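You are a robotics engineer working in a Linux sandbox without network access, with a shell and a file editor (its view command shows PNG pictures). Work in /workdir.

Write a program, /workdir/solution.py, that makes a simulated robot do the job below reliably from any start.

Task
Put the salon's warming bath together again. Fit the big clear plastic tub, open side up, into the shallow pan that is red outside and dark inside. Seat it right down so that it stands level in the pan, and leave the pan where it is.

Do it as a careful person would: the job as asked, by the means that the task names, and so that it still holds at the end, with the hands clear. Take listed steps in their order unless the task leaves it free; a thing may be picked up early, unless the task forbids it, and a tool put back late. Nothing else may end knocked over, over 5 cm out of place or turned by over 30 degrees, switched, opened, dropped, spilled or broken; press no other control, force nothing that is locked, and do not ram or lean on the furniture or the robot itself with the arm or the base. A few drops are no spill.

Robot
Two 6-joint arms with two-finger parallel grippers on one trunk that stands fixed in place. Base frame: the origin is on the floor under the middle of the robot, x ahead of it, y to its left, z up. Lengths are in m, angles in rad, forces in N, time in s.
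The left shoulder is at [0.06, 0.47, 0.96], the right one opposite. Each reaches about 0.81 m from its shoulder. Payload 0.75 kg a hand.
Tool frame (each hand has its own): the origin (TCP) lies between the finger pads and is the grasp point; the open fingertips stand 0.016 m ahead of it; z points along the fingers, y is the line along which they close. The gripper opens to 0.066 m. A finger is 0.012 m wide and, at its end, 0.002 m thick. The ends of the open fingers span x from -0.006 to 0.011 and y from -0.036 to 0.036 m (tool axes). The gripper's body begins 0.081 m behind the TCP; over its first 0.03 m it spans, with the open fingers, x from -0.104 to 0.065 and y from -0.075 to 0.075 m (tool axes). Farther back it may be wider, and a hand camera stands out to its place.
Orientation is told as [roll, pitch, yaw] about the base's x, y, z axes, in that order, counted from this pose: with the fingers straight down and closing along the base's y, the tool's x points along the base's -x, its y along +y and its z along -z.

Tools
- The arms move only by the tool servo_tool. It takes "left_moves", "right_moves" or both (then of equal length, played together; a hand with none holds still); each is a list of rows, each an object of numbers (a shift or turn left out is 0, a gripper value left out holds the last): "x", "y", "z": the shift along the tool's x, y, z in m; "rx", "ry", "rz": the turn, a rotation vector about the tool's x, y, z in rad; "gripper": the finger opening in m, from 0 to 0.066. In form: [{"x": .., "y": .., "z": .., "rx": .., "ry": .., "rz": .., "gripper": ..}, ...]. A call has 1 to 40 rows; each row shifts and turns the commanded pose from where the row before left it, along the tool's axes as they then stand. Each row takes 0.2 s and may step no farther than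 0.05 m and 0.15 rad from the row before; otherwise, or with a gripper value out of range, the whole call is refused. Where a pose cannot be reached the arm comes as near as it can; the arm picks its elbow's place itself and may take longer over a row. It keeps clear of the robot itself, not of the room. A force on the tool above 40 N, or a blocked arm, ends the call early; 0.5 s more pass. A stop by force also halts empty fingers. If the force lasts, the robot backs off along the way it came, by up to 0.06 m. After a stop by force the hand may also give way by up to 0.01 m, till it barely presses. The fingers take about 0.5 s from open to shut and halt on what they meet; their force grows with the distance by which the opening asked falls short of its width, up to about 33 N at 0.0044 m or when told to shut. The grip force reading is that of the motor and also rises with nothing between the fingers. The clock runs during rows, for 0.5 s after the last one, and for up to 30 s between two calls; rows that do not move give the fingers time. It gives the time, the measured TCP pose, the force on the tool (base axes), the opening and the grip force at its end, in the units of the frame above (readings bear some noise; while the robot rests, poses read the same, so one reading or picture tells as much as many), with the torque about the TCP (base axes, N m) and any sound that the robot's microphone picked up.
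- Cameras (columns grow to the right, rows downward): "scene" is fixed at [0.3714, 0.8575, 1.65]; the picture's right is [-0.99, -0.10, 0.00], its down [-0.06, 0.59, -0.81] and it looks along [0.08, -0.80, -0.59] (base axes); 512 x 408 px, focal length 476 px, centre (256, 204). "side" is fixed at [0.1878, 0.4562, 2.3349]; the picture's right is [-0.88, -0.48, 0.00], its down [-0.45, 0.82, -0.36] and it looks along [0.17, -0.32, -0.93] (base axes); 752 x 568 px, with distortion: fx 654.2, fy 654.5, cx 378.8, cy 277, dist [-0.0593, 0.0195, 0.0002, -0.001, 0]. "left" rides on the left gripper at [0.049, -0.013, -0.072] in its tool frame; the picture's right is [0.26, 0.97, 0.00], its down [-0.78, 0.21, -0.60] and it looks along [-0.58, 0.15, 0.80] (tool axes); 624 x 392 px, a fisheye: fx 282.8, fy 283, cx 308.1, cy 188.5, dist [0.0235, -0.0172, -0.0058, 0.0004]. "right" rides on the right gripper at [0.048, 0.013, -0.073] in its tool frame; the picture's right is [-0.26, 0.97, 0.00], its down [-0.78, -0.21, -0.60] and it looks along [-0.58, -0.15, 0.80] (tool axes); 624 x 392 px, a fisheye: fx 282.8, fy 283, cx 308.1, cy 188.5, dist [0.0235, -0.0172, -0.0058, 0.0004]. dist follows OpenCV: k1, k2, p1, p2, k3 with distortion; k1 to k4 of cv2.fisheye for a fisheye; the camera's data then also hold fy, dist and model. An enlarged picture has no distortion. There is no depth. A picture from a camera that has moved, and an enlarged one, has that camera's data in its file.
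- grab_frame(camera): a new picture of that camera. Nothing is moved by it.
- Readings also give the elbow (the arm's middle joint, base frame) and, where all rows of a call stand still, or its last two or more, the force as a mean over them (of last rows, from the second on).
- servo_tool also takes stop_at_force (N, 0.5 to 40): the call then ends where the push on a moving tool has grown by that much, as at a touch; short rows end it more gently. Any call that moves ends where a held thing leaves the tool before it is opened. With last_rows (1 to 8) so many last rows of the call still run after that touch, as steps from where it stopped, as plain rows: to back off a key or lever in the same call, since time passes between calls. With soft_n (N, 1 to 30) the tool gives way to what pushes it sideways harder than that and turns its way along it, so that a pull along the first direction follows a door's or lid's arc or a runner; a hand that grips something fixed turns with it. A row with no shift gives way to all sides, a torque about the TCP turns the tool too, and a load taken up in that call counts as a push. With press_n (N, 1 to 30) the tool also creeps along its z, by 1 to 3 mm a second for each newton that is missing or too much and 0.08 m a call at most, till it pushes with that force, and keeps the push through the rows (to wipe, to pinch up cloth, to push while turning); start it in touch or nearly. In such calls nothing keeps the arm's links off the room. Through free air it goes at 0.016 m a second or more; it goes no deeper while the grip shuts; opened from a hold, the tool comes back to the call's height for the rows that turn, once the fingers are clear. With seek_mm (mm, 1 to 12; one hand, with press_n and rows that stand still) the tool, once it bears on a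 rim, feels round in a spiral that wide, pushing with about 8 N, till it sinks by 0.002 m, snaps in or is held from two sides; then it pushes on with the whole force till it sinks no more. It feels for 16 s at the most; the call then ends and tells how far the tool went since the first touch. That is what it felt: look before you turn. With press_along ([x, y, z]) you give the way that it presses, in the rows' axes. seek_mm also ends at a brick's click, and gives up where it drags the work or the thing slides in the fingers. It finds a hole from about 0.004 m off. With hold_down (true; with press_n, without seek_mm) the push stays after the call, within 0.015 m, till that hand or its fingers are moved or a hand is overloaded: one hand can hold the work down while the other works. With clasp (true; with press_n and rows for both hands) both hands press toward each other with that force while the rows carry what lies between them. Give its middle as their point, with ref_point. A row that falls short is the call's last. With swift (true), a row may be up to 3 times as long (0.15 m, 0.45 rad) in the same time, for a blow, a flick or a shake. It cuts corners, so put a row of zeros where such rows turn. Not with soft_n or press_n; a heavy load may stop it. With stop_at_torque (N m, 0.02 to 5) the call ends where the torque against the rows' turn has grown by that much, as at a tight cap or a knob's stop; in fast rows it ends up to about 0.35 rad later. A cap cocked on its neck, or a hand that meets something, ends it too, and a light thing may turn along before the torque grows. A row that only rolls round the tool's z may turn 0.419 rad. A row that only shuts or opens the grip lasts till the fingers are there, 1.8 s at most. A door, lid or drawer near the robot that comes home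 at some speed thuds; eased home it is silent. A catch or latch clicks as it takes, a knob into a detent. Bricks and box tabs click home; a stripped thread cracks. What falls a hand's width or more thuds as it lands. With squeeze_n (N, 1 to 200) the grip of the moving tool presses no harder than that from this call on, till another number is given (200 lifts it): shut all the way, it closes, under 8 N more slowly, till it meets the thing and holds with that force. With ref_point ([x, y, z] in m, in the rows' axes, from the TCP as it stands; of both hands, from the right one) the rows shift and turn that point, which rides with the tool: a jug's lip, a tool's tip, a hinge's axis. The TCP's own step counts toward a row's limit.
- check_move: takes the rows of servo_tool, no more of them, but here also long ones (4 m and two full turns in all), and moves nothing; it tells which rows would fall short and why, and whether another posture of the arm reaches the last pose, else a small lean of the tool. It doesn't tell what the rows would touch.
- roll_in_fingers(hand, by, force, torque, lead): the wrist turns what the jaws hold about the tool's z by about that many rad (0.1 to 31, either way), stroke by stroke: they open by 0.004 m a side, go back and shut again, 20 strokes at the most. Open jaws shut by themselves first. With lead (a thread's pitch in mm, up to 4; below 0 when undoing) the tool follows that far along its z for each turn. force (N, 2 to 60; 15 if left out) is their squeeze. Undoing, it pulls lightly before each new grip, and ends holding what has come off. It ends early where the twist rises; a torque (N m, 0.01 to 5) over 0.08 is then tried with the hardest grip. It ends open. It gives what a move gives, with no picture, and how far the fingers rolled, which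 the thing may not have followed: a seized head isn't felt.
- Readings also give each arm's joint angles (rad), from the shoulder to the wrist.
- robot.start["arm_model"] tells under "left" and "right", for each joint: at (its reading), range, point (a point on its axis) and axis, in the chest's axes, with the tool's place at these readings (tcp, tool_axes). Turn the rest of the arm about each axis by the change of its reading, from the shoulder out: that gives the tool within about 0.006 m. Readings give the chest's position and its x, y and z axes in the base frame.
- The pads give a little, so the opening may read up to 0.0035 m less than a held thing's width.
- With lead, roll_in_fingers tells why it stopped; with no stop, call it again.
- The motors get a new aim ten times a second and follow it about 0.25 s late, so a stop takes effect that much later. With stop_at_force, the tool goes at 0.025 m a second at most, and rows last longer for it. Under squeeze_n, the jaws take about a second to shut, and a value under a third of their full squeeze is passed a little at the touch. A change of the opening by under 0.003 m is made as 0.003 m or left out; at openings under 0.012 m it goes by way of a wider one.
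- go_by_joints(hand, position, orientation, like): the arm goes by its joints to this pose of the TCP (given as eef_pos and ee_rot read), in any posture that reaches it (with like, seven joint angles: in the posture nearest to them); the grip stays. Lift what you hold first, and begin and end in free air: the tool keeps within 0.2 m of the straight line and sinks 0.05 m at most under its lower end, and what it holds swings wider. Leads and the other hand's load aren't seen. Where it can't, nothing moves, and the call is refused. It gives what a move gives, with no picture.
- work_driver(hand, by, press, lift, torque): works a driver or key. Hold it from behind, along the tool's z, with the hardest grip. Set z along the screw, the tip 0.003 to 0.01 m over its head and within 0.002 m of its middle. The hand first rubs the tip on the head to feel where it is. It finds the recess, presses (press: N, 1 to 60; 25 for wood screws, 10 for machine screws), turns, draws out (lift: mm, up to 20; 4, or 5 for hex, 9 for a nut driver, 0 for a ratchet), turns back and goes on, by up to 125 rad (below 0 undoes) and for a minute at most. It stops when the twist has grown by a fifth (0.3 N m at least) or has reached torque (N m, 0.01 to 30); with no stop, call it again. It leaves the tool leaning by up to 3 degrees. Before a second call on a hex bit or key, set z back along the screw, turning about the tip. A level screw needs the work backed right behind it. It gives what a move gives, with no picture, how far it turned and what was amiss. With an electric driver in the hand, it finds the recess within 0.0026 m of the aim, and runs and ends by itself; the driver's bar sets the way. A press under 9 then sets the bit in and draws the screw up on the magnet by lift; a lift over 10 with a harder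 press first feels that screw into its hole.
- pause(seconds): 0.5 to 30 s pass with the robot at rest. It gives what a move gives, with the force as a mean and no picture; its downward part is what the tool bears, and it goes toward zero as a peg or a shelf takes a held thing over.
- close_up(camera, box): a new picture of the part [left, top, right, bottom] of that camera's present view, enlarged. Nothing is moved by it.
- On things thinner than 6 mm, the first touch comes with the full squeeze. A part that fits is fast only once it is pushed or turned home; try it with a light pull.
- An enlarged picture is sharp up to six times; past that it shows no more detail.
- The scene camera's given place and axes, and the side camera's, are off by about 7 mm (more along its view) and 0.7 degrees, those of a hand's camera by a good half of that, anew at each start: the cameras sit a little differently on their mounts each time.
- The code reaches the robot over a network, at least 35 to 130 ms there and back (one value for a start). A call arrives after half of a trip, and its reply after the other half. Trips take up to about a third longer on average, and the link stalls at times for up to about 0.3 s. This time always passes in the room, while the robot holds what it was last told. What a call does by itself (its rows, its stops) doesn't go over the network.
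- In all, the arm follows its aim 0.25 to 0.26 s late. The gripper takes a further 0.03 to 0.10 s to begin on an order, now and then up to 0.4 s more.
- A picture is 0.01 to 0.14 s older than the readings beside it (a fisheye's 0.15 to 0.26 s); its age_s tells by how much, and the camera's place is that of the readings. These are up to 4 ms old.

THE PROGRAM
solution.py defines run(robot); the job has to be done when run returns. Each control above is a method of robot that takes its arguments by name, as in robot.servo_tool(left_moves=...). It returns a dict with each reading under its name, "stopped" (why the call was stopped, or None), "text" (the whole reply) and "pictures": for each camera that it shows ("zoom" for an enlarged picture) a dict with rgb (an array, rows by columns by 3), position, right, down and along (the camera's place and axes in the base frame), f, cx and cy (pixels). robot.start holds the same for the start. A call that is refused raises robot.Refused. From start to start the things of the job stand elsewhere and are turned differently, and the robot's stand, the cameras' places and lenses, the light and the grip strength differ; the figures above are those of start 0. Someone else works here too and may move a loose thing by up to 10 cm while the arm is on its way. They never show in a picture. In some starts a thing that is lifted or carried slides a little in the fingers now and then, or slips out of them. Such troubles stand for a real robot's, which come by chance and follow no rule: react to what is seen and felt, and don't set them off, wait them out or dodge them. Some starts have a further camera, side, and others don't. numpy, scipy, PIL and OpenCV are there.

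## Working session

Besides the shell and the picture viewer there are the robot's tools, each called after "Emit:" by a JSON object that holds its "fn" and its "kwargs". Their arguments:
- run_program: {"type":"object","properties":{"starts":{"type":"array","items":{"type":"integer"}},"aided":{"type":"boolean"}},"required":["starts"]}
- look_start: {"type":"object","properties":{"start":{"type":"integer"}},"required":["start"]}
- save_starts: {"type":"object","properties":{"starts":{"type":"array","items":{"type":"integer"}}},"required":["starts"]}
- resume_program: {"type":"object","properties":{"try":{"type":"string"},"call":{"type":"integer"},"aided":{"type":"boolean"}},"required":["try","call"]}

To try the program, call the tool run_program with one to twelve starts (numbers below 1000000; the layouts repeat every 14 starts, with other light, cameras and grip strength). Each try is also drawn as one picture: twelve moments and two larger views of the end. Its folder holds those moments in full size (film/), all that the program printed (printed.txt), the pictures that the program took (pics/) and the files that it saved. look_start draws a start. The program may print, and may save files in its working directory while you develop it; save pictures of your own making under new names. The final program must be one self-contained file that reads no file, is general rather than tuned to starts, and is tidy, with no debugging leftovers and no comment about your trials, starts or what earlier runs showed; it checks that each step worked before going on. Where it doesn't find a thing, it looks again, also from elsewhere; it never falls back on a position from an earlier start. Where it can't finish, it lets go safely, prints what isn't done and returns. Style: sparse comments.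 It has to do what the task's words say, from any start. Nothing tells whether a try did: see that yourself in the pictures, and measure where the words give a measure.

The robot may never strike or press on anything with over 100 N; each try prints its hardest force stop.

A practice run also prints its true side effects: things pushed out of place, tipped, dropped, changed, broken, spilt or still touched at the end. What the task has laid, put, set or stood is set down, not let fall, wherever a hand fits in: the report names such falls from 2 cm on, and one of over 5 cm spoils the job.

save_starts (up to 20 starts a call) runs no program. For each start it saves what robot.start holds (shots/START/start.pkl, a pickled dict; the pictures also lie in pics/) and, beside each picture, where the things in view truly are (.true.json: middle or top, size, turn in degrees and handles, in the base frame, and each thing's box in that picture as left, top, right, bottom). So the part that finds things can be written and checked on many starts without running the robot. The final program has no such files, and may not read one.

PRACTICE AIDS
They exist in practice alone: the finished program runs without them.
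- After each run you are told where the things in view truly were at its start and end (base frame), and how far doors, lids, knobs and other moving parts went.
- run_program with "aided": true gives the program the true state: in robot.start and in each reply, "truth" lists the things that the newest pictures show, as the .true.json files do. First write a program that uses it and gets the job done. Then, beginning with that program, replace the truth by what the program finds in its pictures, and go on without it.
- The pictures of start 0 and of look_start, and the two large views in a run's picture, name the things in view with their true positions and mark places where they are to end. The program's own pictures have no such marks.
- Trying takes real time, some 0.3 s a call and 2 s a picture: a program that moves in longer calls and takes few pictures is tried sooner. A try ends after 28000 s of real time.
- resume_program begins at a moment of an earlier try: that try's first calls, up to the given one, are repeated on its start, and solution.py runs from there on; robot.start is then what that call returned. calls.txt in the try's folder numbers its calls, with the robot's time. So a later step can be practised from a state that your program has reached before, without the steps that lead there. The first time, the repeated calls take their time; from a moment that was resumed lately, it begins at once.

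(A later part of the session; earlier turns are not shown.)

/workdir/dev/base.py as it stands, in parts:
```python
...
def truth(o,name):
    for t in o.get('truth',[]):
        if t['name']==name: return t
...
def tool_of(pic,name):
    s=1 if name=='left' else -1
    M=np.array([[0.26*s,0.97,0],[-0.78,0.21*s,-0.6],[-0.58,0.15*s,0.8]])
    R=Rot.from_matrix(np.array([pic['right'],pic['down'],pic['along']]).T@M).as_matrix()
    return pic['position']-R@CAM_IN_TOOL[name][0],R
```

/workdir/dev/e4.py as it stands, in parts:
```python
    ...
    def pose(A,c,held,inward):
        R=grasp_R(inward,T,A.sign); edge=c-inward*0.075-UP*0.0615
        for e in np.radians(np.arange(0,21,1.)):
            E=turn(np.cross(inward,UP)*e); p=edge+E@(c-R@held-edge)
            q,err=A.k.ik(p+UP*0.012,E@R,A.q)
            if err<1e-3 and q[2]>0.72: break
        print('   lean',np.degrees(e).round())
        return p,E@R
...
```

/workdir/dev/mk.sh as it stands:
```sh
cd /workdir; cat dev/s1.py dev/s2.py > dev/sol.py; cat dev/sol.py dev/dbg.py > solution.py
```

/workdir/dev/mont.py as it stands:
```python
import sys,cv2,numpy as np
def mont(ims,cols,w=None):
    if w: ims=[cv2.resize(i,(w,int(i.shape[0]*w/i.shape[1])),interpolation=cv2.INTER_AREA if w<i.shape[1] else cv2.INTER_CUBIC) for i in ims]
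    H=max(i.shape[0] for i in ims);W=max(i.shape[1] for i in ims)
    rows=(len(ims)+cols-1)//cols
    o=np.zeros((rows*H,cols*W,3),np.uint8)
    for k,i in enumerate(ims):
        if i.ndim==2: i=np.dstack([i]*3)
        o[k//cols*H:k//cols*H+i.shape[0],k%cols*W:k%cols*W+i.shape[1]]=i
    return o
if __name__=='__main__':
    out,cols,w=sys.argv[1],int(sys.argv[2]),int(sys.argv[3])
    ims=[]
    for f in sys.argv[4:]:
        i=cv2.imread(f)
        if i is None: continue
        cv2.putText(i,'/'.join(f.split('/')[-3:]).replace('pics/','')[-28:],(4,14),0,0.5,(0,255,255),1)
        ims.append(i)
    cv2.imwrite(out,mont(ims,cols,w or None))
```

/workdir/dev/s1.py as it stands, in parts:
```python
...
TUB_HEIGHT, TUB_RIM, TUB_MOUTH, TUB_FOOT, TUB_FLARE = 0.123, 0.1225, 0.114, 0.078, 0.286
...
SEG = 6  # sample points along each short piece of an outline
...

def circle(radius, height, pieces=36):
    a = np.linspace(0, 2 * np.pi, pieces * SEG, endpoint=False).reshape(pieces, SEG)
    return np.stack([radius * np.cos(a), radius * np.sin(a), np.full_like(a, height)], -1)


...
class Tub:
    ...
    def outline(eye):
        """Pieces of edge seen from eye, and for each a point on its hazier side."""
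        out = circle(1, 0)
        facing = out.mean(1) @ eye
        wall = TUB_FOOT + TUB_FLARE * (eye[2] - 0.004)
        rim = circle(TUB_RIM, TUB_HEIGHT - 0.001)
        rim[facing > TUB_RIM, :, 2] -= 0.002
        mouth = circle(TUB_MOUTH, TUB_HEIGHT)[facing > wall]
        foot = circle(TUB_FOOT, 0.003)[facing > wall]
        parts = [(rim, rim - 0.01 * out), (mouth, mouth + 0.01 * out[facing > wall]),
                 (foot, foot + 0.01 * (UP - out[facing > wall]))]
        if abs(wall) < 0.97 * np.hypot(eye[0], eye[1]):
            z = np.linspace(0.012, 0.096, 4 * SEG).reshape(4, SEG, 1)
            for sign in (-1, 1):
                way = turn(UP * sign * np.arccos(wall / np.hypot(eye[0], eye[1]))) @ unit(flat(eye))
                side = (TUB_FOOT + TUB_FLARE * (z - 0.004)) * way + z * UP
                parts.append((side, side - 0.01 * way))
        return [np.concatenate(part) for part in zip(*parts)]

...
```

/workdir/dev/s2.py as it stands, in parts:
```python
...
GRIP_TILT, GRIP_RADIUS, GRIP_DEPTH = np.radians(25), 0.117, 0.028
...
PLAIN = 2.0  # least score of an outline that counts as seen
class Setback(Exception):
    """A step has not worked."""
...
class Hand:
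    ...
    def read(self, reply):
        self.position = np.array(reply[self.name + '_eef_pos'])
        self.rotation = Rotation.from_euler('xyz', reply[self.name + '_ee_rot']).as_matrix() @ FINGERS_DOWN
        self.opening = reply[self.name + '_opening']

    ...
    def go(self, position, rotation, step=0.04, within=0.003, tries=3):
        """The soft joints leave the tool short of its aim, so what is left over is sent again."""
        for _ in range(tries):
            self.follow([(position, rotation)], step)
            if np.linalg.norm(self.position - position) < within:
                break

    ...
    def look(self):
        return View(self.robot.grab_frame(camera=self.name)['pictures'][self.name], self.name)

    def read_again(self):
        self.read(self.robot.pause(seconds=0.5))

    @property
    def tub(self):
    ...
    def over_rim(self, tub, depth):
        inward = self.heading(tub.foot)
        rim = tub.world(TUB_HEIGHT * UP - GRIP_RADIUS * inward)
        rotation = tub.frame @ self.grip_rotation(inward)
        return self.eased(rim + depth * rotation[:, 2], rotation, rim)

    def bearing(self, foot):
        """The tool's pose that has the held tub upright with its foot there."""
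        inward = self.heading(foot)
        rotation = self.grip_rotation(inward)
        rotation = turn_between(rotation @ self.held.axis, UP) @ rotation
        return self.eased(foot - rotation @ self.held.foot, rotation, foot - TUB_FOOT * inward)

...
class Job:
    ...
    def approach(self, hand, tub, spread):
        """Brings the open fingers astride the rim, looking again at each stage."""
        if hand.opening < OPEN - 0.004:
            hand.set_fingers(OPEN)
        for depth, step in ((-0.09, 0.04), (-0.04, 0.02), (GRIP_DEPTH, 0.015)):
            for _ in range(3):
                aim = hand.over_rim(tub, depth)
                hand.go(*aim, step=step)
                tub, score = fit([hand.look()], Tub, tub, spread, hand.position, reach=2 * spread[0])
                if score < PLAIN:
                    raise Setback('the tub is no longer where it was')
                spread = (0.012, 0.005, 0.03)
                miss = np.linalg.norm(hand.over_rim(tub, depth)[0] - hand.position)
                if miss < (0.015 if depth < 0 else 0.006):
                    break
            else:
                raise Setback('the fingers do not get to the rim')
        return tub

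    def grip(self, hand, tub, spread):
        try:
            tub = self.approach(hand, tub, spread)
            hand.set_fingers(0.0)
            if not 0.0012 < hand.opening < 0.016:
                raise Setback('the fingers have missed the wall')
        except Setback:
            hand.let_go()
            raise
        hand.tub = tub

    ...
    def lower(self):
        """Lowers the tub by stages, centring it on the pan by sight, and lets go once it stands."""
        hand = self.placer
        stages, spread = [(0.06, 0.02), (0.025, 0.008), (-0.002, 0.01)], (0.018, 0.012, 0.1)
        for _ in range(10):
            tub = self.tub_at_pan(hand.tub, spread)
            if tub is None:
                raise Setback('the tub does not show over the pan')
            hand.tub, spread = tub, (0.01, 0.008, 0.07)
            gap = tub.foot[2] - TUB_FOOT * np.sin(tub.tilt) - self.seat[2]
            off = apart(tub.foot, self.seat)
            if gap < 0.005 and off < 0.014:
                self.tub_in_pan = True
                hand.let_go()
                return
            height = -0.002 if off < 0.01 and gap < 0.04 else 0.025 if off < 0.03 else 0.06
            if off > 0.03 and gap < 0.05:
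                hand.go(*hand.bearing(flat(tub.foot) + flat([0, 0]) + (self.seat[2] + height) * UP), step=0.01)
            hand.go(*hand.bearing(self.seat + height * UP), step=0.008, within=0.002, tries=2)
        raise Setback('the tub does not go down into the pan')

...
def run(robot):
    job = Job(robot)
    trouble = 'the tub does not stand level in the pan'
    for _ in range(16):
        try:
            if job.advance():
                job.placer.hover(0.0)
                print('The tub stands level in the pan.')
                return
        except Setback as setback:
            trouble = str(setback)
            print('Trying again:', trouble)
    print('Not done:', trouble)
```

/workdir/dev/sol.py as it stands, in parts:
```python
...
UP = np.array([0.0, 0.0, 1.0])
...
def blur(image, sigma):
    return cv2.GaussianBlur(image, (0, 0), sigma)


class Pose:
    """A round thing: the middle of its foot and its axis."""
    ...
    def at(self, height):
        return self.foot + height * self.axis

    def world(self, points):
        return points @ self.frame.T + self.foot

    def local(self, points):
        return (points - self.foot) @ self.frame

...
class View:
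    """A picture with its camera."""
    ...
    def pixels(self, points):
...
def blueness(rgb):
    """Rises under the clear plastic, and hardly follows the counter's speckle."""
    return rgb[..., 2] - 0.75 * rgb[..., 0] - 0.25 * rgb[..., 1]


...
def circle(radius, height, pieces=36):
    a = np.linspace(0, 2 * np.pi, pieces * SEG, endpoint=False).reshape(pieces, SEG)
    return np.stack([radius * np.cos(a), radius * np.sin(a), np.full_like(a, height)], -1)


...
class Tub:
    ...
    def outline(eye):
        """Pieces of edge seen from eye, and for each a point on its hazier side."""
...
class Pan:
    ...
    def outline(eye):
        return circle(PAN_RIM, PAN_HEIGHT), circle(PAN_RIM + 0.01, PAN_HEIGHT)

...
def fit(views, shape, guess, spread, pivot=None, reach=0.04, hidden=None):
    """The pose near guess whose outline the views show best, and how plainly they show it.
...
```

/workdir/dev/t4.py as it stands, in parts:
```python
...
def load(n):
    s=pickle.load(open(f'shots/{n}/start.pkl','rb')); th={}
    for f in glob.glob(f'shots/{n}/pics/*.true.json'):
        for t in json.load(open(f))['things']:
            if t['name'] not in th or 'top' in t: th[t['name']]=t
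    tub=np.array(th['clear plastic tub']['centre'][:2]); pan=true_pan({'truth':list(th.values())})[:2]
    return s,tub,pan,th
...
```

Emit:
{"fn": "run_program", "kwargs": {"starts": [98,99,101,102], "aided": true}}

```text
start 98: the program ran to its end; ended at 244 s after 235 calls; force stops 0; side effects: clear tub is still touched; picture: runs/007_start98/film.png
truly, at the start (base frame, m): clear plastic tub middle [0.381, 0.288, 0.966], turned -1.0 degrees; red pan top [0.725, -0.21, 0.909], turned -92.0 degrees
truly, at the end (base frame, m): clear plastic tub middle [0.318, 0.15, 1.012], turned -14.0 degrees; red pan top [0.725, -0.21, 0.909], turned -92.0 degrees; top perm drawer middle [0.436, 0.262, 0.757], slid to 0.0 (shut 0.0, open 0.352); blonde wig middle [0.673, 0.249, 1.031], turned -105.0 degrees; black tint brush middle [0.569, 0.525, 0.908], turned -86.0 degrees
truly, parts that move: top perm drawer slides from 0 (shut) to 352 (open) mm: 0 at the start, 0 to 0 on the way, 0 at the end; foil drawer slides from 0 (shut) to 352 (open) mm: 0 at the start, 0 to 0 on the way, 0 at the end
go right [0.259 0.027 1.151] err [  4.   5. -16.] [-2.  1. -0.] tilt 21 open 0.066 F [-2.8, -9.2, -12.6] el 0.606
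Trying again: the tub is no longer where it was
#205 hand_over  
      go left [0.249 0.229 1.047] err [ 0.  0. -1.] [0. 0. 0.] tilt 27 open 0.0062 F [0.9, 1.3, 1.9] el 2.142
   #207 fit Tub left 1.9 at [ 329.  156. 1005.] d [ 1.  0. -1.] axis [-0.2 -0.5] TRUE [ 318.  150. 1012.] tilt 3 foot 0.944
      go right [0.267 0.013 1.148] err [-1.  2.  0.] [-0. -0.  0.] tilt 25 open 0.066 F [10.2, 25.4, 16.8] el 0.826
   #209 fit Tub right 3.6 at [ 328.  159. 1011.] d [0. 4. 5.] axis [-3.4  3.2] TRUE [ 318.  150. 1012.] tilt 3 foot 0.944
      go right [0.269 0.042 1.112] err [-1.  1. -3.] [-0.  0.  0.] tilt 24 open 0.066 F [-1.5, -1.0, -0.4] el 0.822
   #213 fit Tub right 2.8 at [ 324.  160. 1014.] d [-4.  1.  3.] axis [-2.8  2.8] TRUE [ 318.  149. 1012.] tilt 3 foot 0.944
      go right [0.281 0.065 1.052] err [ 0. -1. -0.] [-0.  0.  0.] tilt 24 open 0.066 F [1.3, 6.6, 7.3] el 0.89
   #216 fit Tub right 1.6 at [ 320.  160. 1012.] d [-4. -0. -2.] axis [-3.   2.6] TRUE [ 318.  149. 1012.] tilt 3 foot 0.944
#216 let_go right 
      go right [0.258 0.026 1.152] err [ 1. -3.  4.] [ 0. -0.  0.] tilt 24 open 0.066 F [8.9, 20.7, 10.4] el 0.646
Trying again: the tub is no longer where it was
#220 hand_over  
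      go left [0.249 0.229 1.047] err [ 0. -0. -1.] [0. 0. 0.] tilt 27 open 0.0062 F [-0.2, -2.5, -0.9] el 2.143
   #222 fit Tub left 1.9 at [ 330.  156. 1004.] d [ 2.  1. -1.] axis [-0.4 -0.6] TRUE [ 318.  149. 1012.] tilt 3 foot 0.944
      go right [0.267 0.012 1.148] err [-1. -0.  0.] [0. 0. 0.] tilt 25 open 0.066 F [8.5, 21.1, 12.4] el 0.846
   #225 fit Tub right 3.7 at [ 328.  159. 1011.] d [1. 4. 6.] axis [-2.8  2.8] TRUE [ 318.  149. 1012.] tilt 3 foot 0.943
      go right [0.27  0.04  1.112] err [-0.  0.  2.] [ 0. -0. -0.] tilt 25 open 0.066 F [0.8, 2.5, 5.5] el 0.829
   #229 fit Tub right 2.9 at [ 325.  159. 1014.] d [-4.  1.  2.] axis [-2.9  3. ] TRUE [ 318.  149. 1012.] tilt 3 foot 0.943
      go right [0.282 0.065 1.053] err [-2.  1. -1.] [-0.  0.  0.] tilt 24 open 0.066 F [1.6, 5.6, 7.2] el 0.876
   #231 fit Tub right 1.8 at [ 321.  161. 1010.] d [-4.  2. -4.] axis [-4.7  3.1] TRUE [ 318.  150. 1012.] tilt 3 foot 0.943
#231 let_go right 
      go right [0.256 0.029 1.152] err [-1.  3. -2.] [-0.  0. -0.] tilt 23 open 0.066 F [4.2, 12.6, 3.5] el 0.599
Trying again: the tub is no longer where it was
Not done: the tub is no longer where it was

start 99: the program ran to its end; ended at 303 s after 229 calls; force stops 0; side effects: none; picture: runs/007_start99/film.png
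truly, at the start (base frame, m): clear plastic tub middle [0.43, -0.171, 0.966], turned 43.0 degrees; red pan top [0.347, -0.68, 0.909], turned 160.0 degrees; scalp brush middle [0.516, -0.544, 0.934], turned -135.0 degrees; blonde wig middle [0.688, -0.335, 1.031], turned -150.0 degrees; red pan middle [0.274, -0.654, 0.944], turned 160.0 degrees
truly, at the end (base frame, m): clear plastic tub middle [0.43, -0.171, 0.966], turned 43.0 degrees; red pan top [0.347, -0.68, 0.909], turned 160.0 degrees; scalp brush middle [0.516, -0.544, 0.934], turned -135.0 degrees; blonde wig middle [0.688, -0.335, 1.031], turned -150.0 degrees; top perm drawer middle [0.529, -0.158, 0.757], slid to 0.0 (shut 0.0, open 0.352); red pan middle [0.274, -0.654, 0.944], turned 160.0 degrees
truly, parts that move: top perm drawer slides from 0 (shut) to 352 (open) mm: 0 at the start, 0 to 0 on the way, 0 at the end; sea kelp wash flip cap turns from 0 (shut) to 130 (open) degrees: -0 at the start, -0 to -0 on the way, -0 at the end
t [ 0.379 -0.502  1.21 ] err [-6. -4.  8.] [ 1. -1.  0.] tilt 13 open 0.066 F [-10.6, 3.5, -16.3] el 1.225
   #203 search Tub 5.6 [ 0.427 -0.181  0.905] TRUE [ 430. -171.  966.] tilt 0 foot 0.905
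#203 pick  right
      go right [ 0.305 -0.277  1.11 ] err [-0.  0.  0.] [-0. -0.  0.] tilt 25 open 0.066 F [1.1, 0.7, 6.5] el 1.887
   #206 fit Tub right 2.3 at [ 425. -175.  974.] d [-1.  7.  8.] axis [-1.  -2.9] TRUE [ 430. -171.  966.] tilt 0 foot 0.905
      go right [ 0.32  -0.264  1.066] err [-1.  2.  0.] [-0.  0. -0.] tilt 27 open 0.066 F [-0.3, -0.3, 6.5] el 2.019
   #208 fit Tub right 2.5 at [ 428. -177.  973.] d [ 2. -2. -2.] axis [-0.3 -3.2] TRUE [ 430. -171.  966.] tilt 0 foot 0.905
      go right [ 0.345 -0.245  1.005] err [-1. -1. -1.] [ 0. -0.  0.] tilt 27 open 0.066 F [-0.3, 1.6, 7.4] el 2.108
   #210 fit Tub right 1.7 at [ 429. -183.  974.] d [ 2. -6.  2.] axis [ 2.3 -5.7] TRUE [ 430. -171.  966.] tilt 0 foot 0.905
#210 let_go right 
      go right [ 0.308 -0.281  1.101] err [  2.   1. -13.] [-1.  2. -0.] tilt 26 open 0.066 F [1.3, 2.4, -9.4] el 1.965
Trying again: the tub is no longer where it was
   #215 search Tub 2.9 [ 0.424 -0.182  0.905] TRUE [ 430. -171.  966.] tilt 0 foot 0.905
      go left [0.378 0.502 1.21 ] err [ 1. -1. -2.] [0. 0. 0.] tilt 11 open 0.066 F [7.5, 1.3, 10.6] el 1.237
      go right [ 0.379 -0.502  1.21 ] err [-4. -2.  8.] [ 1. -1.  0.] tilt 13 open 0.066 F [-11.9, 1.3, -15.6] el 1.22
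   #220 search Tub 5.4 [ 0.429 -0.18   0.905] TRUE [ 430. -171.  966.] tilt 0 foot 0.905
#220 pick  right
      go right [ 0.307 -0.276  1.11 ] err [-0. -0. -0.] [-0. -0.  0.] tilt 25 open 0.066 F [0.4, 0.2, 5.7] el 1.885
   #223 fit Tub right 2.6 at [ 424. -176.  976.] d [-4.  4. 10.] axis [ 0.3 -3.9] TRUE [ 430. -171.  966.] tilt 0 foot 0.905
      go right [ 0.321 -0.268  1.069] err [-1.  1.  0.] [0. 0. 0.] tilt 27 open 0.066 F [-0.6, 1.4, 7.5] el 2.009
   #225 fit Tub right 2.2 at [ 429. -180.  974.] d [ 5. -4. -2.] axis [ 0.3 -3.8] TRUE [ 430. -171.  966.] tilt 0 foot 0.905
      go right [ 0.347 -0.248  1.006] err [1. 2. 0.] [ 0. -0. -0.] tilt 28 open 0.066 F [1.3, -2.1, 6.8] el 2.093
   #227 fit Tub right 1.9 at [ 430. -184.  975.] d [ 0. -4.  1.] axis [ 1.7 -5. ] TRUE [ 430. -171.  966.] tilt 0 foot 0.905
#227 let_go right 
      go right [ 0.312 -0.282  1.104] err [  2.   1. -14.] [-1.  2. -0.] tilt 26 open 0.066 F [0.9, 2.5, -9.0] el 1.953
Trying again: the tub is no longer where it was
Not done: the tub is no longer where it was

start 101: the program ran to its end; ended at 82 s after 62 calls; force stops 0; side effects: none; picture: runs/007_start101/film.png
truly, at the start (base frame, m): clear plastic tub middle [0.424, 0.296, 0.966], turned 2.0 degrees; red pan top [0.744, -0.213, 0.909], turned 171.0 degrees
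truly, at the end (base frame, m): clear plastic tub middle [0.745, -0.212, 0.97], turned -69.0 degrees; red pan top [0.744, -0.213, 0.909], turned 171.0 degrees; blonde wig middle [0.723, 0.299, 1.031], turned -105.0 degrees
truly, parts that move: top perm drawer slides from 0 (shut) to 352 (open) mm: 0 at the start, 0 to 0 on the way, 0 at the end; sea kelp wash flip cap turns from 0 (shut) to 130 (open) degrees: -0 at the start, -0 to -0 on the way, -0 at the end; white cabinet drawer slides from 0 (shut) to 240 (open) mm: 0 at the start, 0 to 0 on the way, 0 at the end
7 fit Tub right 2.8 at [ 358.  144. 1016.] d [ 4. -2. -1.] axis [-5.3 -5.1] TRUE [ 365.  144. 1015.] tilt 6 foot 0.935
#28 let_go left 
      go left [0.258 0.25  1.143] err [ 2. -2. -9.] [1. 1. 0.] tilt 23 open 0.0658 F [2.8, -1.3, -8.3] el 1.806
      go left [0.38 0.47 1.21] err [-4.  3.  5.] [-2. -1. -0.] tilt 12 open 0.0658 F [-11.2, -2.0, -15.6] el 1.23
   #33 fit Tub right 2.4 at [ 355.  143. 1020.] d [-4. -2.  2.] axis [-5.2 -5.6] TRUE [ 364.  143. 1018.] tilt 8 foot 0.935
#33 carry  
      go right [0.311 0.05  1.113] err [-1. -1.  2.] [ 0. -1. -0.] tilt 31 open 0.0046 F [-12.2, -24.6, -15.5] el 0.829
      go right [ 0.627 -0.269  1.087] err [ 1. -2. -2.] [ 0.  0. -0.] tilt 32 open 0.0039 F [-16.7, -6.4, -6.6] el 0.82
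#36 lower  
      go left [0.401 0.307 1.256] err [ 0.  4. -2.] [0. 1. 1.] tilt 39 open 0.0658 F [-11.9, 3.9, -12.6] el 1.237
   #42 fit Pan right 1.7 at [ 738. -204.  953.] d [-17.  22.   4.] axis [ 0.5 -2.1] 
   #42 fit Tub scene+side+left 4.1 at [ 730. -241. 1070.] d [ 3. -3.  6.] axis [-8.2 -3.9] TRUE [ 731. -241. 1069.] tilt 8 foot 0.989
      go right [ 0.639 -0.248  1.024] err [ 2.  1. -1.] [-0. -0. -0.] tilt 28 open 0.0039 F [10.8, 4.1, 7.7] el 0.784
   #48 fit Pan side 3.0 at [ 743. -213.  968.] d [-3.  1. 19.] axis [-0.3 -0. ] 
   #48 fit Pan right 1.4 at [ 738. -209.  951.] d [-7.  6.  3.] axis [ 1.2 -2.8] 
   #48 fit Tub scene+side+left 5.5 at [ 743. -217. 1002.] d [ 0. -1.  1.] axis [-4.6 -0.4] TRUE [ 743. -217. 1000.] tilt 5 foot 0.925
      go right [ 0.644 -0.246  0.996] err [-1.  3.  4.] [ 0. -0.  0.] tilt 26 open 0.0037 F [-26.3, -8.8, -6.2] el 0.789
   #54 fit Pan side 3.0 at [ 741. -213.  971.] d [-5.  2. 22.] axis [-0.1  0.1] 
   #54 fit Pan right 1.4 at [ 738. -209.  950.] d [-7.  5.  2.] axis [ 0.7 -2.4] 
   #54 fit Tub scene+side+left 5.2 at [ 742. -213.  974.] d [-0. -1. -2.] axis [-2.7 -0.7] TRUE [ 743. -212.  974.] tilt 3 foot 0.905
#54 let_go right 
      go right [ 0.6   -0.264  1.094] err [-1. -1.  1.] [-0.  0.  0.] tilt 25 open 0.066 F [-2.0, -0.7, -9.9] el 0.747
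   #61 fit Pan side 2.6 at [ 743. -213.  967.] d [-2.  2. 18.] axis [-0.3  0. ] 
   #61 fit Pan right 2.2 at [ 737. -203.  954.] d [-8. 12.  5.] axis [ 1.  -2.5] 
   #61 fit Tub scene+side+left+right 6.4 at [ 745. -213.  971.] d [0. 1. 0.] axis [-0.6 -0.1] TRUE [ 745. -212.  970.] tilt 0 foot 0.909
      go right [ 0.38 -0.47  1.21] err [-4. -4.  4.] [ 1. -2.  0.] tilt 13 open 0.066 F [5.2, 1.4, -2.4] el 1.246
The tub stands level in the pan.

start 102: the program ran to its end; ended at 77 s after 56 calls; force stops 0; side effects: none; picture: runs/007_start102/film.png
truly, at the start (base frame, m): clear plastic tub middle [0.364, 0.374, 0.966], turned 85.0 degrees; red pan top [0.725, -0.16, 0.909], turned -92.0 degrees; blonde wig middle [0.673, 0.299, 1.031], turned -105.0 degrees
truly, at the end (base frame, m): clear plastic tub middle [0.722, -0.162, 0.97], turned 4.0 degrees; red pan top [0.725, -0.16, 0.909], turned -92.0 degrees; blonde wig middle [0.673, 0.299, 1.031], turned -105.0 degrees; black tint brush middle [0.569, 0.575, 0.908], turned -86.0 degrees
truly, parts that move: top perm drawer slides from 0 (shut) to 352 (open) mm: 0 at the start, 0 to 0 on the way, 0 at the end; foil drawer slides from 0 (shut) to 352 (open) mm: 0 at the start, 0 to 0 on the way, 0 at the end; sea kelp wash flip cap turns from 0 (shut) to 130 (open) degrees: -0 at the start, -0 to -0 on the way, -0 at the end; white cabinet drawer slides from 0 (shut) to 240 (open) mm: 0 at the start, 0 to 0 on the way, 0 at the end
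 [2.2, 1.2, 7.2] el 1.03
   #22 fit Tub right 2.4 at [ 294.  171. 1003.] d [ 1. -0. -1.] axis [ 2.6 -2.6] TRUE [ 294.  175. 1005.] tilt 2 foot 0.938
      go right [0.26  0.07  1.036] err [ 1. -1. -1.] [-0.  0.  0.] tilt 26 open 0.066 F [1.8, 3.3, 6.2] el 1.065
   #24 fit Tub right 2.1 at [ 297.  170. 1001.] d [ 3. -0. -2.] axis [ 3.3 -3.6] TRUE [ 294.  175. 1006.] tilt 2 foot 0.938
#25 let_go left 
      go left [0.198 0.293 1.149] err [ 3. -1. -5.] [1. 0. 1.] tilt 25 open 0.0654 F [0.6, -2.7, -8.6] el 1.929
      go left [0.38 0.47 1.21] err [-3.  3.  4.] [-1. -0. -1.] tilt 12 open 0.0654 F [-12.7, -1.7, -15.5] el 1.218
   #30 fit Tub right 1.6 at [297. 169. 998.] d [ 0. -1.  0.] axis [ 2.7 -4.2] TRUE [ 290.  174. 1002.] tilt 3 foot 0.931
#30 carry  
      go right [0.252 0.067 1.114] err [-0.  2. -5.] [-1.  0. -0.] tilt 28 open 0.0065 F [-1.9, -8.8, -9.8] el 0.815
      go right [ 0.597 -0.206  1.087] err [ 2. -1.  5.] [ 0. -1.  0.] tilt 33 open 0.004 F [3.6, 0.6, 6.6] el 0.824
#34 lower  
      go left [0.404 0.319 1.252] err [ 1.  2. -2.] [1. 0. 1.] tilt 37 open 0.0654 F [-11.0, 3.5, -13.8] el 1.22
   #39 fit Pan right 1.0 at [ 721. -165.  951.] d [ -1. -18.   3.] axis [ 0.  -0.3] 
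   #39 fit Tub scene+left 3.3 at [ 681. -140. 1092.] d [-17.  21.  18.] axis [-15.2  -1.5] TRUE [ 691. -158. 1095.] tilt 16 foot 1.001
      go right [ 0.625 -0.212  1.015] err [ 0.  0. -2.] [-0.  1. -0.] tilt 27 open 0.004 F [-26.0, -10.8, -8.1] el 0.773
   #44 fit Pan right 1.2 at [ 724. -164.  945.] d [ 10. -26.  -4.] axis [ 0.8 -1.8] 
   #44 fit Tub scene+left 3.9 at [ 705. -143. 1007.] d [0. 0. 2.] axis [-7.6 -3.3] TRUE [ 716. -162. 1007.] tilt 8 foot 0.924
      go right [ 0.628 -0.213  0.986] err [1. 0. 1.] [ 0. -0. -0.] tilt 26 open 0.004 F [-8.8, -3.0, 1.5] el 0.819
   #49 fit Pan right 1.3 at [ 724. -167.  946.] d [  8. -26.  -2.] axis [ 1.6 -1.7] 
   #49 fit Tub scene+left 3.7 at [ 708. -141.  979.] d [-1.  3. -0.] axis [-7.2 -3.1] TRUE [ 719. -163.  979.] tilt 7 foot 0.899
#49 let_go right 
      go right [ 0.59  -0.242  1.083] err [-0. -1.  1.] [0. 0. 0.] tilt 25 open 0.066 F [1.4, 0.3, -7.5] el 0.78
   #55 fit Pan right 2.0 at [ 723. -164.  947.] d [  9. -26.  -2.] axis [ 1.4 -1.9] 
   #55 fit Tub scene+left+right 5.4 at [ 712. -142.  970.] d [-2. -4. -1.] axis [-0.4 -0.5] TRUE [ 722. -162.  970.] tilt 0 foot 0.909
      go right [ 0.38 -0.47  1.21] err [-5. -5.  4.] [ 1. -1.  0.] tilt 13 open 0.066 F [1.5, 1.4, -8.9] el 1.243
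The tub stands level in the pan.
```

```bash
cd /workdir; head -30 runs/007_start102/printed.txt | cut -c1-170; cat > dev/v1.py <<'E'
import sys,pickle; sys.path.insert(0,'dev')
from sol import *
from mont import mont
from base import truth, tool_of
def draw(view, pose, shape, im=None, col=(0,255,0)):
    im = view.picture['rgb'][..., ::-1].copy() if im is None else im
    for p in view.pixels(pose.world(shape.outline(pose.local(view.eye))[0]))[:, ::3].reshape(-1, 2):
        cv2.circle(im, (int(p[0] * 16), int(p[1] * 16)), 16, col, -1, cv2.LINE_AA, 4)
    return im
def log(d): return pickle.load(open(f'runs/{d}/log.pkl','rb'))
def view_of(e):
    k,a,o=e; return View(list(o['pictures'].values())[0],a['camera'])
def blue(v):
    t=blueness(blur(v.rgb,1.2)); return np.dstack([np.clip(128+(t-np.median(t[v.rgb.mean(2)>0.6]))*1500,0,255).astype(np.uint8)]*3)
if __name__=='__main__':
    ims=[]
    for a in sys.argv[1:]:
        d,n=a.split(':'); e=log(d)[int(n)]; v=view_of(e); c=np.array(truth(e[2],'clear plastic tub')['centre'])
        p,h=fit([v],Tub,Pose(c-UP*0.0615),(0.012,0.008,0.07),tool_of(v.picture,v.camera)[0],reach=0.025); print(a,h,p.at(.0615)-c,p.axis)
        ims+=[v.picture['rgb'][...,::-1],draw(v,p,Tub,blue(v))]
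    cv2.imwrite('view/a.png',mont(ims,2))
E
python3 dev/v1.py 007_start98:216 007_start99:210 007_start102:30
```

```text
side dropped
   #None search Pan 4.3 [ 0.723 -0.147  0.905] 
   #None search Tub 4.9 [0.36  0.383 0.905] TRUE [364. 374. 966.] tilt 0 foot 0.905
#None pick  left
      go left [0.211 0.426 1.11 ] err [-0.  1.  1.] [-1.  0.  0.] tilt 25 open 0.066 F [5.4, -3.6, 9.6] el 2.149
   #2 fit Tub left 3.5 at [362. 370. 968.] d [  2. -13.   1.] axis [-1.8  0.1] TRUE [364. 374. 966.] tilt 0 foot 0.905
      go left [0.232 0.412 1.061] err [ 1.  1. -1.] [-0.  0.  0.] tilt 27 open 0.066 F [-4.7, -0.4, 0.9] el 2.327
   #5 fit Tub left 3.2 at [359. 370. 969.] d [-2.  0.  2.] axis [-0.8  0.9] TRUE [364. 374. 966.] tilt 0 foot 0.905
      go left [0.259 0.404 1.003] err [ 0. -1.  2.] [ 0. -0.  0.] tilt 26 open 0.066 F [-3.5, -2.1, 9.1] el 2.468
   #7 fit Tub left 2.8 at [359. 371. 969.] d [-0.  1. -0.] axis [-1.2  1. ] TRUE [364. 374. 966.] tilt 0 foot 0.905
      go left [0.262 0.402 1.047] err [-0. -0.  0.] [ 0.  0. -0.] tilt 24 open 0.0074 F [-5.4, 2.4, -6.2] el 2.304
   #11 fit Tub left 2.2 at [ 358.  366. 1002.] d [-2. -3. -6.] axis [ 1.2 -0.6] TRUE [ 362.  370. 1000.] tilt 3 foot 0.929
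#11 hand_over  
      go left [0.226 0.256 1.049] err [ 1.  3. -1.] [ 0. -0.  0.] tilt 25 open 0.0074 F [-5.1, 7.5, -7.0] el 2.206
   #13 fit Tub left 1.2 at [ 288.  177. 1006.] d [ 1.  2. -0.] axis [ 0.  -0.6] TRUE [ 293.  177. 1003.] tilt 2 foot 0.935
      go right [0.235 0.028 1.148] err [-1.  1. -1.] [-0.  0.  0.] tilt 25 open 0.066 F [-4.5, -10.0, -4.3] el 0.817
   #16 fit Tub right 2.9 at [ 293.  171. 1002.] d [ 5. -4. -3.] axis [ 3.  -3.7] TRUE [ 294.  176. 1005.] tilt 2 foot 0.938
      go right [0.248 0.016 1.138] err [-0. -1.  0.] [ 0.  0. -0.] tilt 28 open 0.066 F [8.4, 21.0, 11.2] el 1.011
   #19 fit Tub right 3.0 at [ 293.  171. 1004.] d [ 0. -0.  1.] axis [ 2.5 -2.9] TRUE [ 294.  176. 1005.] tilt 2 foot 0.938
      go right [0.252 0.04  1.097] err [0. 1. 0.] [ 0. -0.  0.] tilt 27 open 0.066 F [2.2, 1.2, 7.2] el 1.03
   #22 fit Tub right 2.4 at [ 294.  171. 1003.] d [ 1. -0. -1.] axis [ 2.6 -2.6] TRUE [ 294.  175. 1005.] tilt 2 foot 0.938
      go right [0.26  0.07  1.036] err [ 1. -1. -1.] [-0.  0.  0.] tilt 26 open 0.066 F [1.8, 3.3, 6.2] el 1.065
   #24 fit Tub right 2.1 at [ 297.  170. 1001.] d [ 3. -0. -2.] axis [ 3.3 -3.6] TRUE [ 294.  175. 1006.] tilt 2 foot 0.938
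#25 let_go left 
      go left [0.198 0.293 1.149] err [ 3. -1. -5.] [1. 0. 1.] tilt 25 open 0.0654 F [0.6, -2.7, -8.6] el 1.929
      go left [0.38 0.47 1.21] err [-3.  3.  4.] [-1. -0. -1.] tilt 12 open 0.0654 F [-12.7, -1.7, -15.5] el 1.218
   #30 fit Tub right 1.6 at [297. 169. 998.] d [ 0. -1.  0.] axis [ 2.7 -4.2] TRUE [ 290.  174. 1002.] tilt 3 foot 0.931
#30 carry  
      go right [0.252 0.067 1.114] err [-0.  2. -5.] [-1.  0. -0.] tilt 28 open 0.0065 F [-1.9, -8.8, -9.8] el 0.815
      go right [ 0.597 -0.206  1.087] err [ 2. -1.  5.] [ 0. -1.  0.] tilt 33 open 0.004 F [3.6, 0.6, 6.6] el 0.824
007_start98:216 1.6406899837839464 [0.00349796 0.00423481 0.01368425] [-7.79618139e-03 -7.14711716e-04  9.99969354e-01]
007_start99:210 1.6722645103024107 [-0.00018339 -0.01394311  0.00921703] [ 0.02829764 -0.09142056  0.99541023]
007_start102:30 1.7287711608463359 [ 0.00647607 -0.00535598 -0.00343674] [ 0.07139999 -0.0749645   0.99462675]
```

View /workdir/view/a.png

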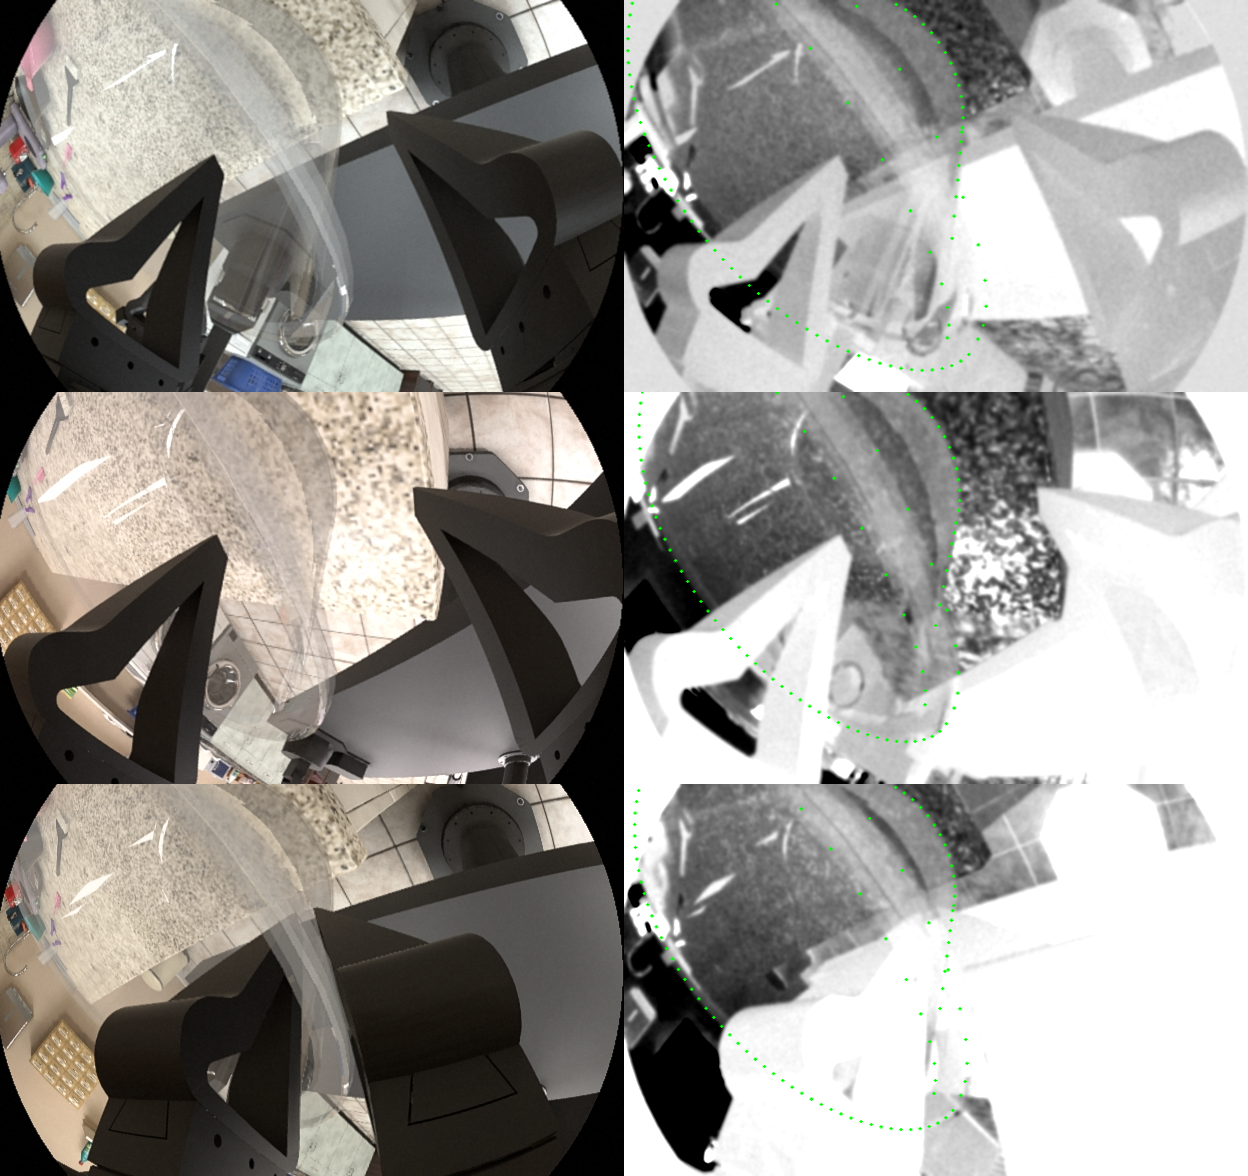

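```bash
cd /workdir; python3 - <<'E'
s=open('dev/s1.py').read()
s=s.replace('''def circle(radius, height, pieces=36):
    a = np.linspace(0, 2 * np.pi, pieces * SEG, endpoint=False).reshape(pieces, SEG)
    return np.stack([radius * np.cos(a), radius * np.sin(a), np.full_like(a, height)], -1)
''','''def circle(radius, height, eye=UP):
    """A circle in 36 pieces, which are shorter where it comes near to eye."""
    def points(a):
        return np.stack([radius * np.cos(a), radius * np.sin(a), np.full_like(a, height)], -1)
    even = np.linspace(0, 2 * np.pi, 36 * SEG + 1)
    seen = np.cumsum(1 / np.linalg.norm(points(even) - eye, axis=1))
    return points(np.interp(np.linspace(seen[0], seen[-1], 36 * SEG, endpoint=False), seen, even)).reshape(36, SEG, 3)
''')
a=s.index("        out = circle(1, 0)\n"); b=s.index("        if abs(wall) < 0.97")
s=s[:a]+'''        wall = TUB_FOOT + TUB_FLARE * (eye[2] - 0.004)
        rim, mouth = circle(TUB_RIM, TUB_HEIGHT - 0.001, eye), circle(TUB_MOUTH, TUB_HEIGHT, eye)
        foot = circle(TUB_FOOT, 0.003, eye)
        rim[rim[:, 0, :2] @ eye[:2] > TUB_RIM ** 2, :, 2] -= 0.002
        mouth = mouth[mouth[:, 0, :2] @ eye[:2] > TUB_MOUTH * min(wall, MOUTHLIM)]
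        foot = foot[foot[:, 0, :2] @ eye[:2] > TUB_FOOT * wall]
        parts = [(rim, rim * [0.92, 0.92, 1]), (mouth, mouth * [1.08, 1.08, 1]), (foot, foot * [0.88, 0.88, 4])]
'''+s[b:]
s=s.replace("SEG = 6 ","MOUTHLIM=9\nSEG = 6 ")
open('dev/s1.py','w').write(s)

s=open('dev/s2.py').read()
a=s.index("        for depth, step in ((-0.09"); b=s.index("    def grip(self, hand")
s=s[:a]+'''        for depth, step in ((-0.09, 0.04), (-0.04, 0.02)):
            for _ in range(3):
                hand.go(*hand.over_rim(tub, depth), step=step)
                tub, score = fit([hand.look()], Tub, tub, spread, hand.position, reach=2 * spread[0])
                if score < PLAIN:
                    raise Setback('the tub is no longer where it was')
                spread = (0.012, 0.005, 0.03)
                if np.linalg.norm(hand.over_rim(tub, depth)[0] - hand.position) < 0.018:
                    break
            else:
                raise Setback('the fingers do not get to the rim')
        hand.go(*hand.over_rim(tub, GRIP_DEPTH), step=0.015, within=0.002)
        if fit([hand.look()], Tub, tub, (0.004, 0.003, 0.02), hand.position, reach=0.012)[1] < 1.0:
            raise Setback('the rim is not between the fingers')
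        return tub

'''+s[b:]
s=s.replace("""        stages, spread = [(0.06, 0.02), (0.025, 0.008), (-0.002, 0.01)], (0.018, 0.012, 0.1)
        for _ in range(10):""","""        spread = (0.018, 0.012, 0.12)
        for _ in range(8):""")
a=s.index("            height = -0.002 if off"); b=s.index("            hand.go(*hand.bearing(self.seat + height")
s=s[:a]+"            height = 0.07 if off > 0.04 else 0.025 if off > 0.01 or gap > 0.04 else -0.002\n"+s[b:]
s=s.replace("""    def read_again(self):
        self.read(self.robot.pause(seconds=0.5))

""","")
s=s.replace("for _ in range(16):","for _ in range(10):")
open('dev/s2.py','w').write(s)
E
sh dev/mk.sh; python3 dev/v1.py 007_start98:216 007_start99:210 007_start102:30 007_start102:24 007_start102:13 007_start102:7 007_start102:2 007_start102:16
```

```text
007_start98:216 2.3850115072153844 [0.00059342 0.00933025 0.00312967] [-0.01818855  0.03059125  0.99936648]
007_start99:210 2.3031788647265317 [-0.00086523 -0.01182512  0.00815681] [ 0.02604614 -0.09036477  0.99556808]
007_start102:30 2.202166916654185 [ 0.00302095 -0.00503225 -0.00329854] [ 0.01818751 -0.0697964   0.99739545]
007_start102:24 2.543711458734377 [ 0.00193374 -0.00506852 -0.00225893] [ 0.06453125 -0.06765743  0.9956195 ]
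007_start102:13 2.325575828709422 [-0.00022559 -0.005663   -0.00779066] [ 0.02283221 -0.01907848  0.99955725]
007_start102:7 3.1690319415535164 [-0.00466105 -0.00403875  0.00195427] [-0.01818579  0.02623955  0.99949025]
007_start102:2 3.7562818847419654 [-0.00363236 -0.00438883  0.00262622] [-0.02255565  0.01099221  0.99968516]
007_start102:16 2.817899398771611 [-0.00115437 -0.00525249 -0.00209615] [ 0.04680549 -0.06327169  0.99689816]
```

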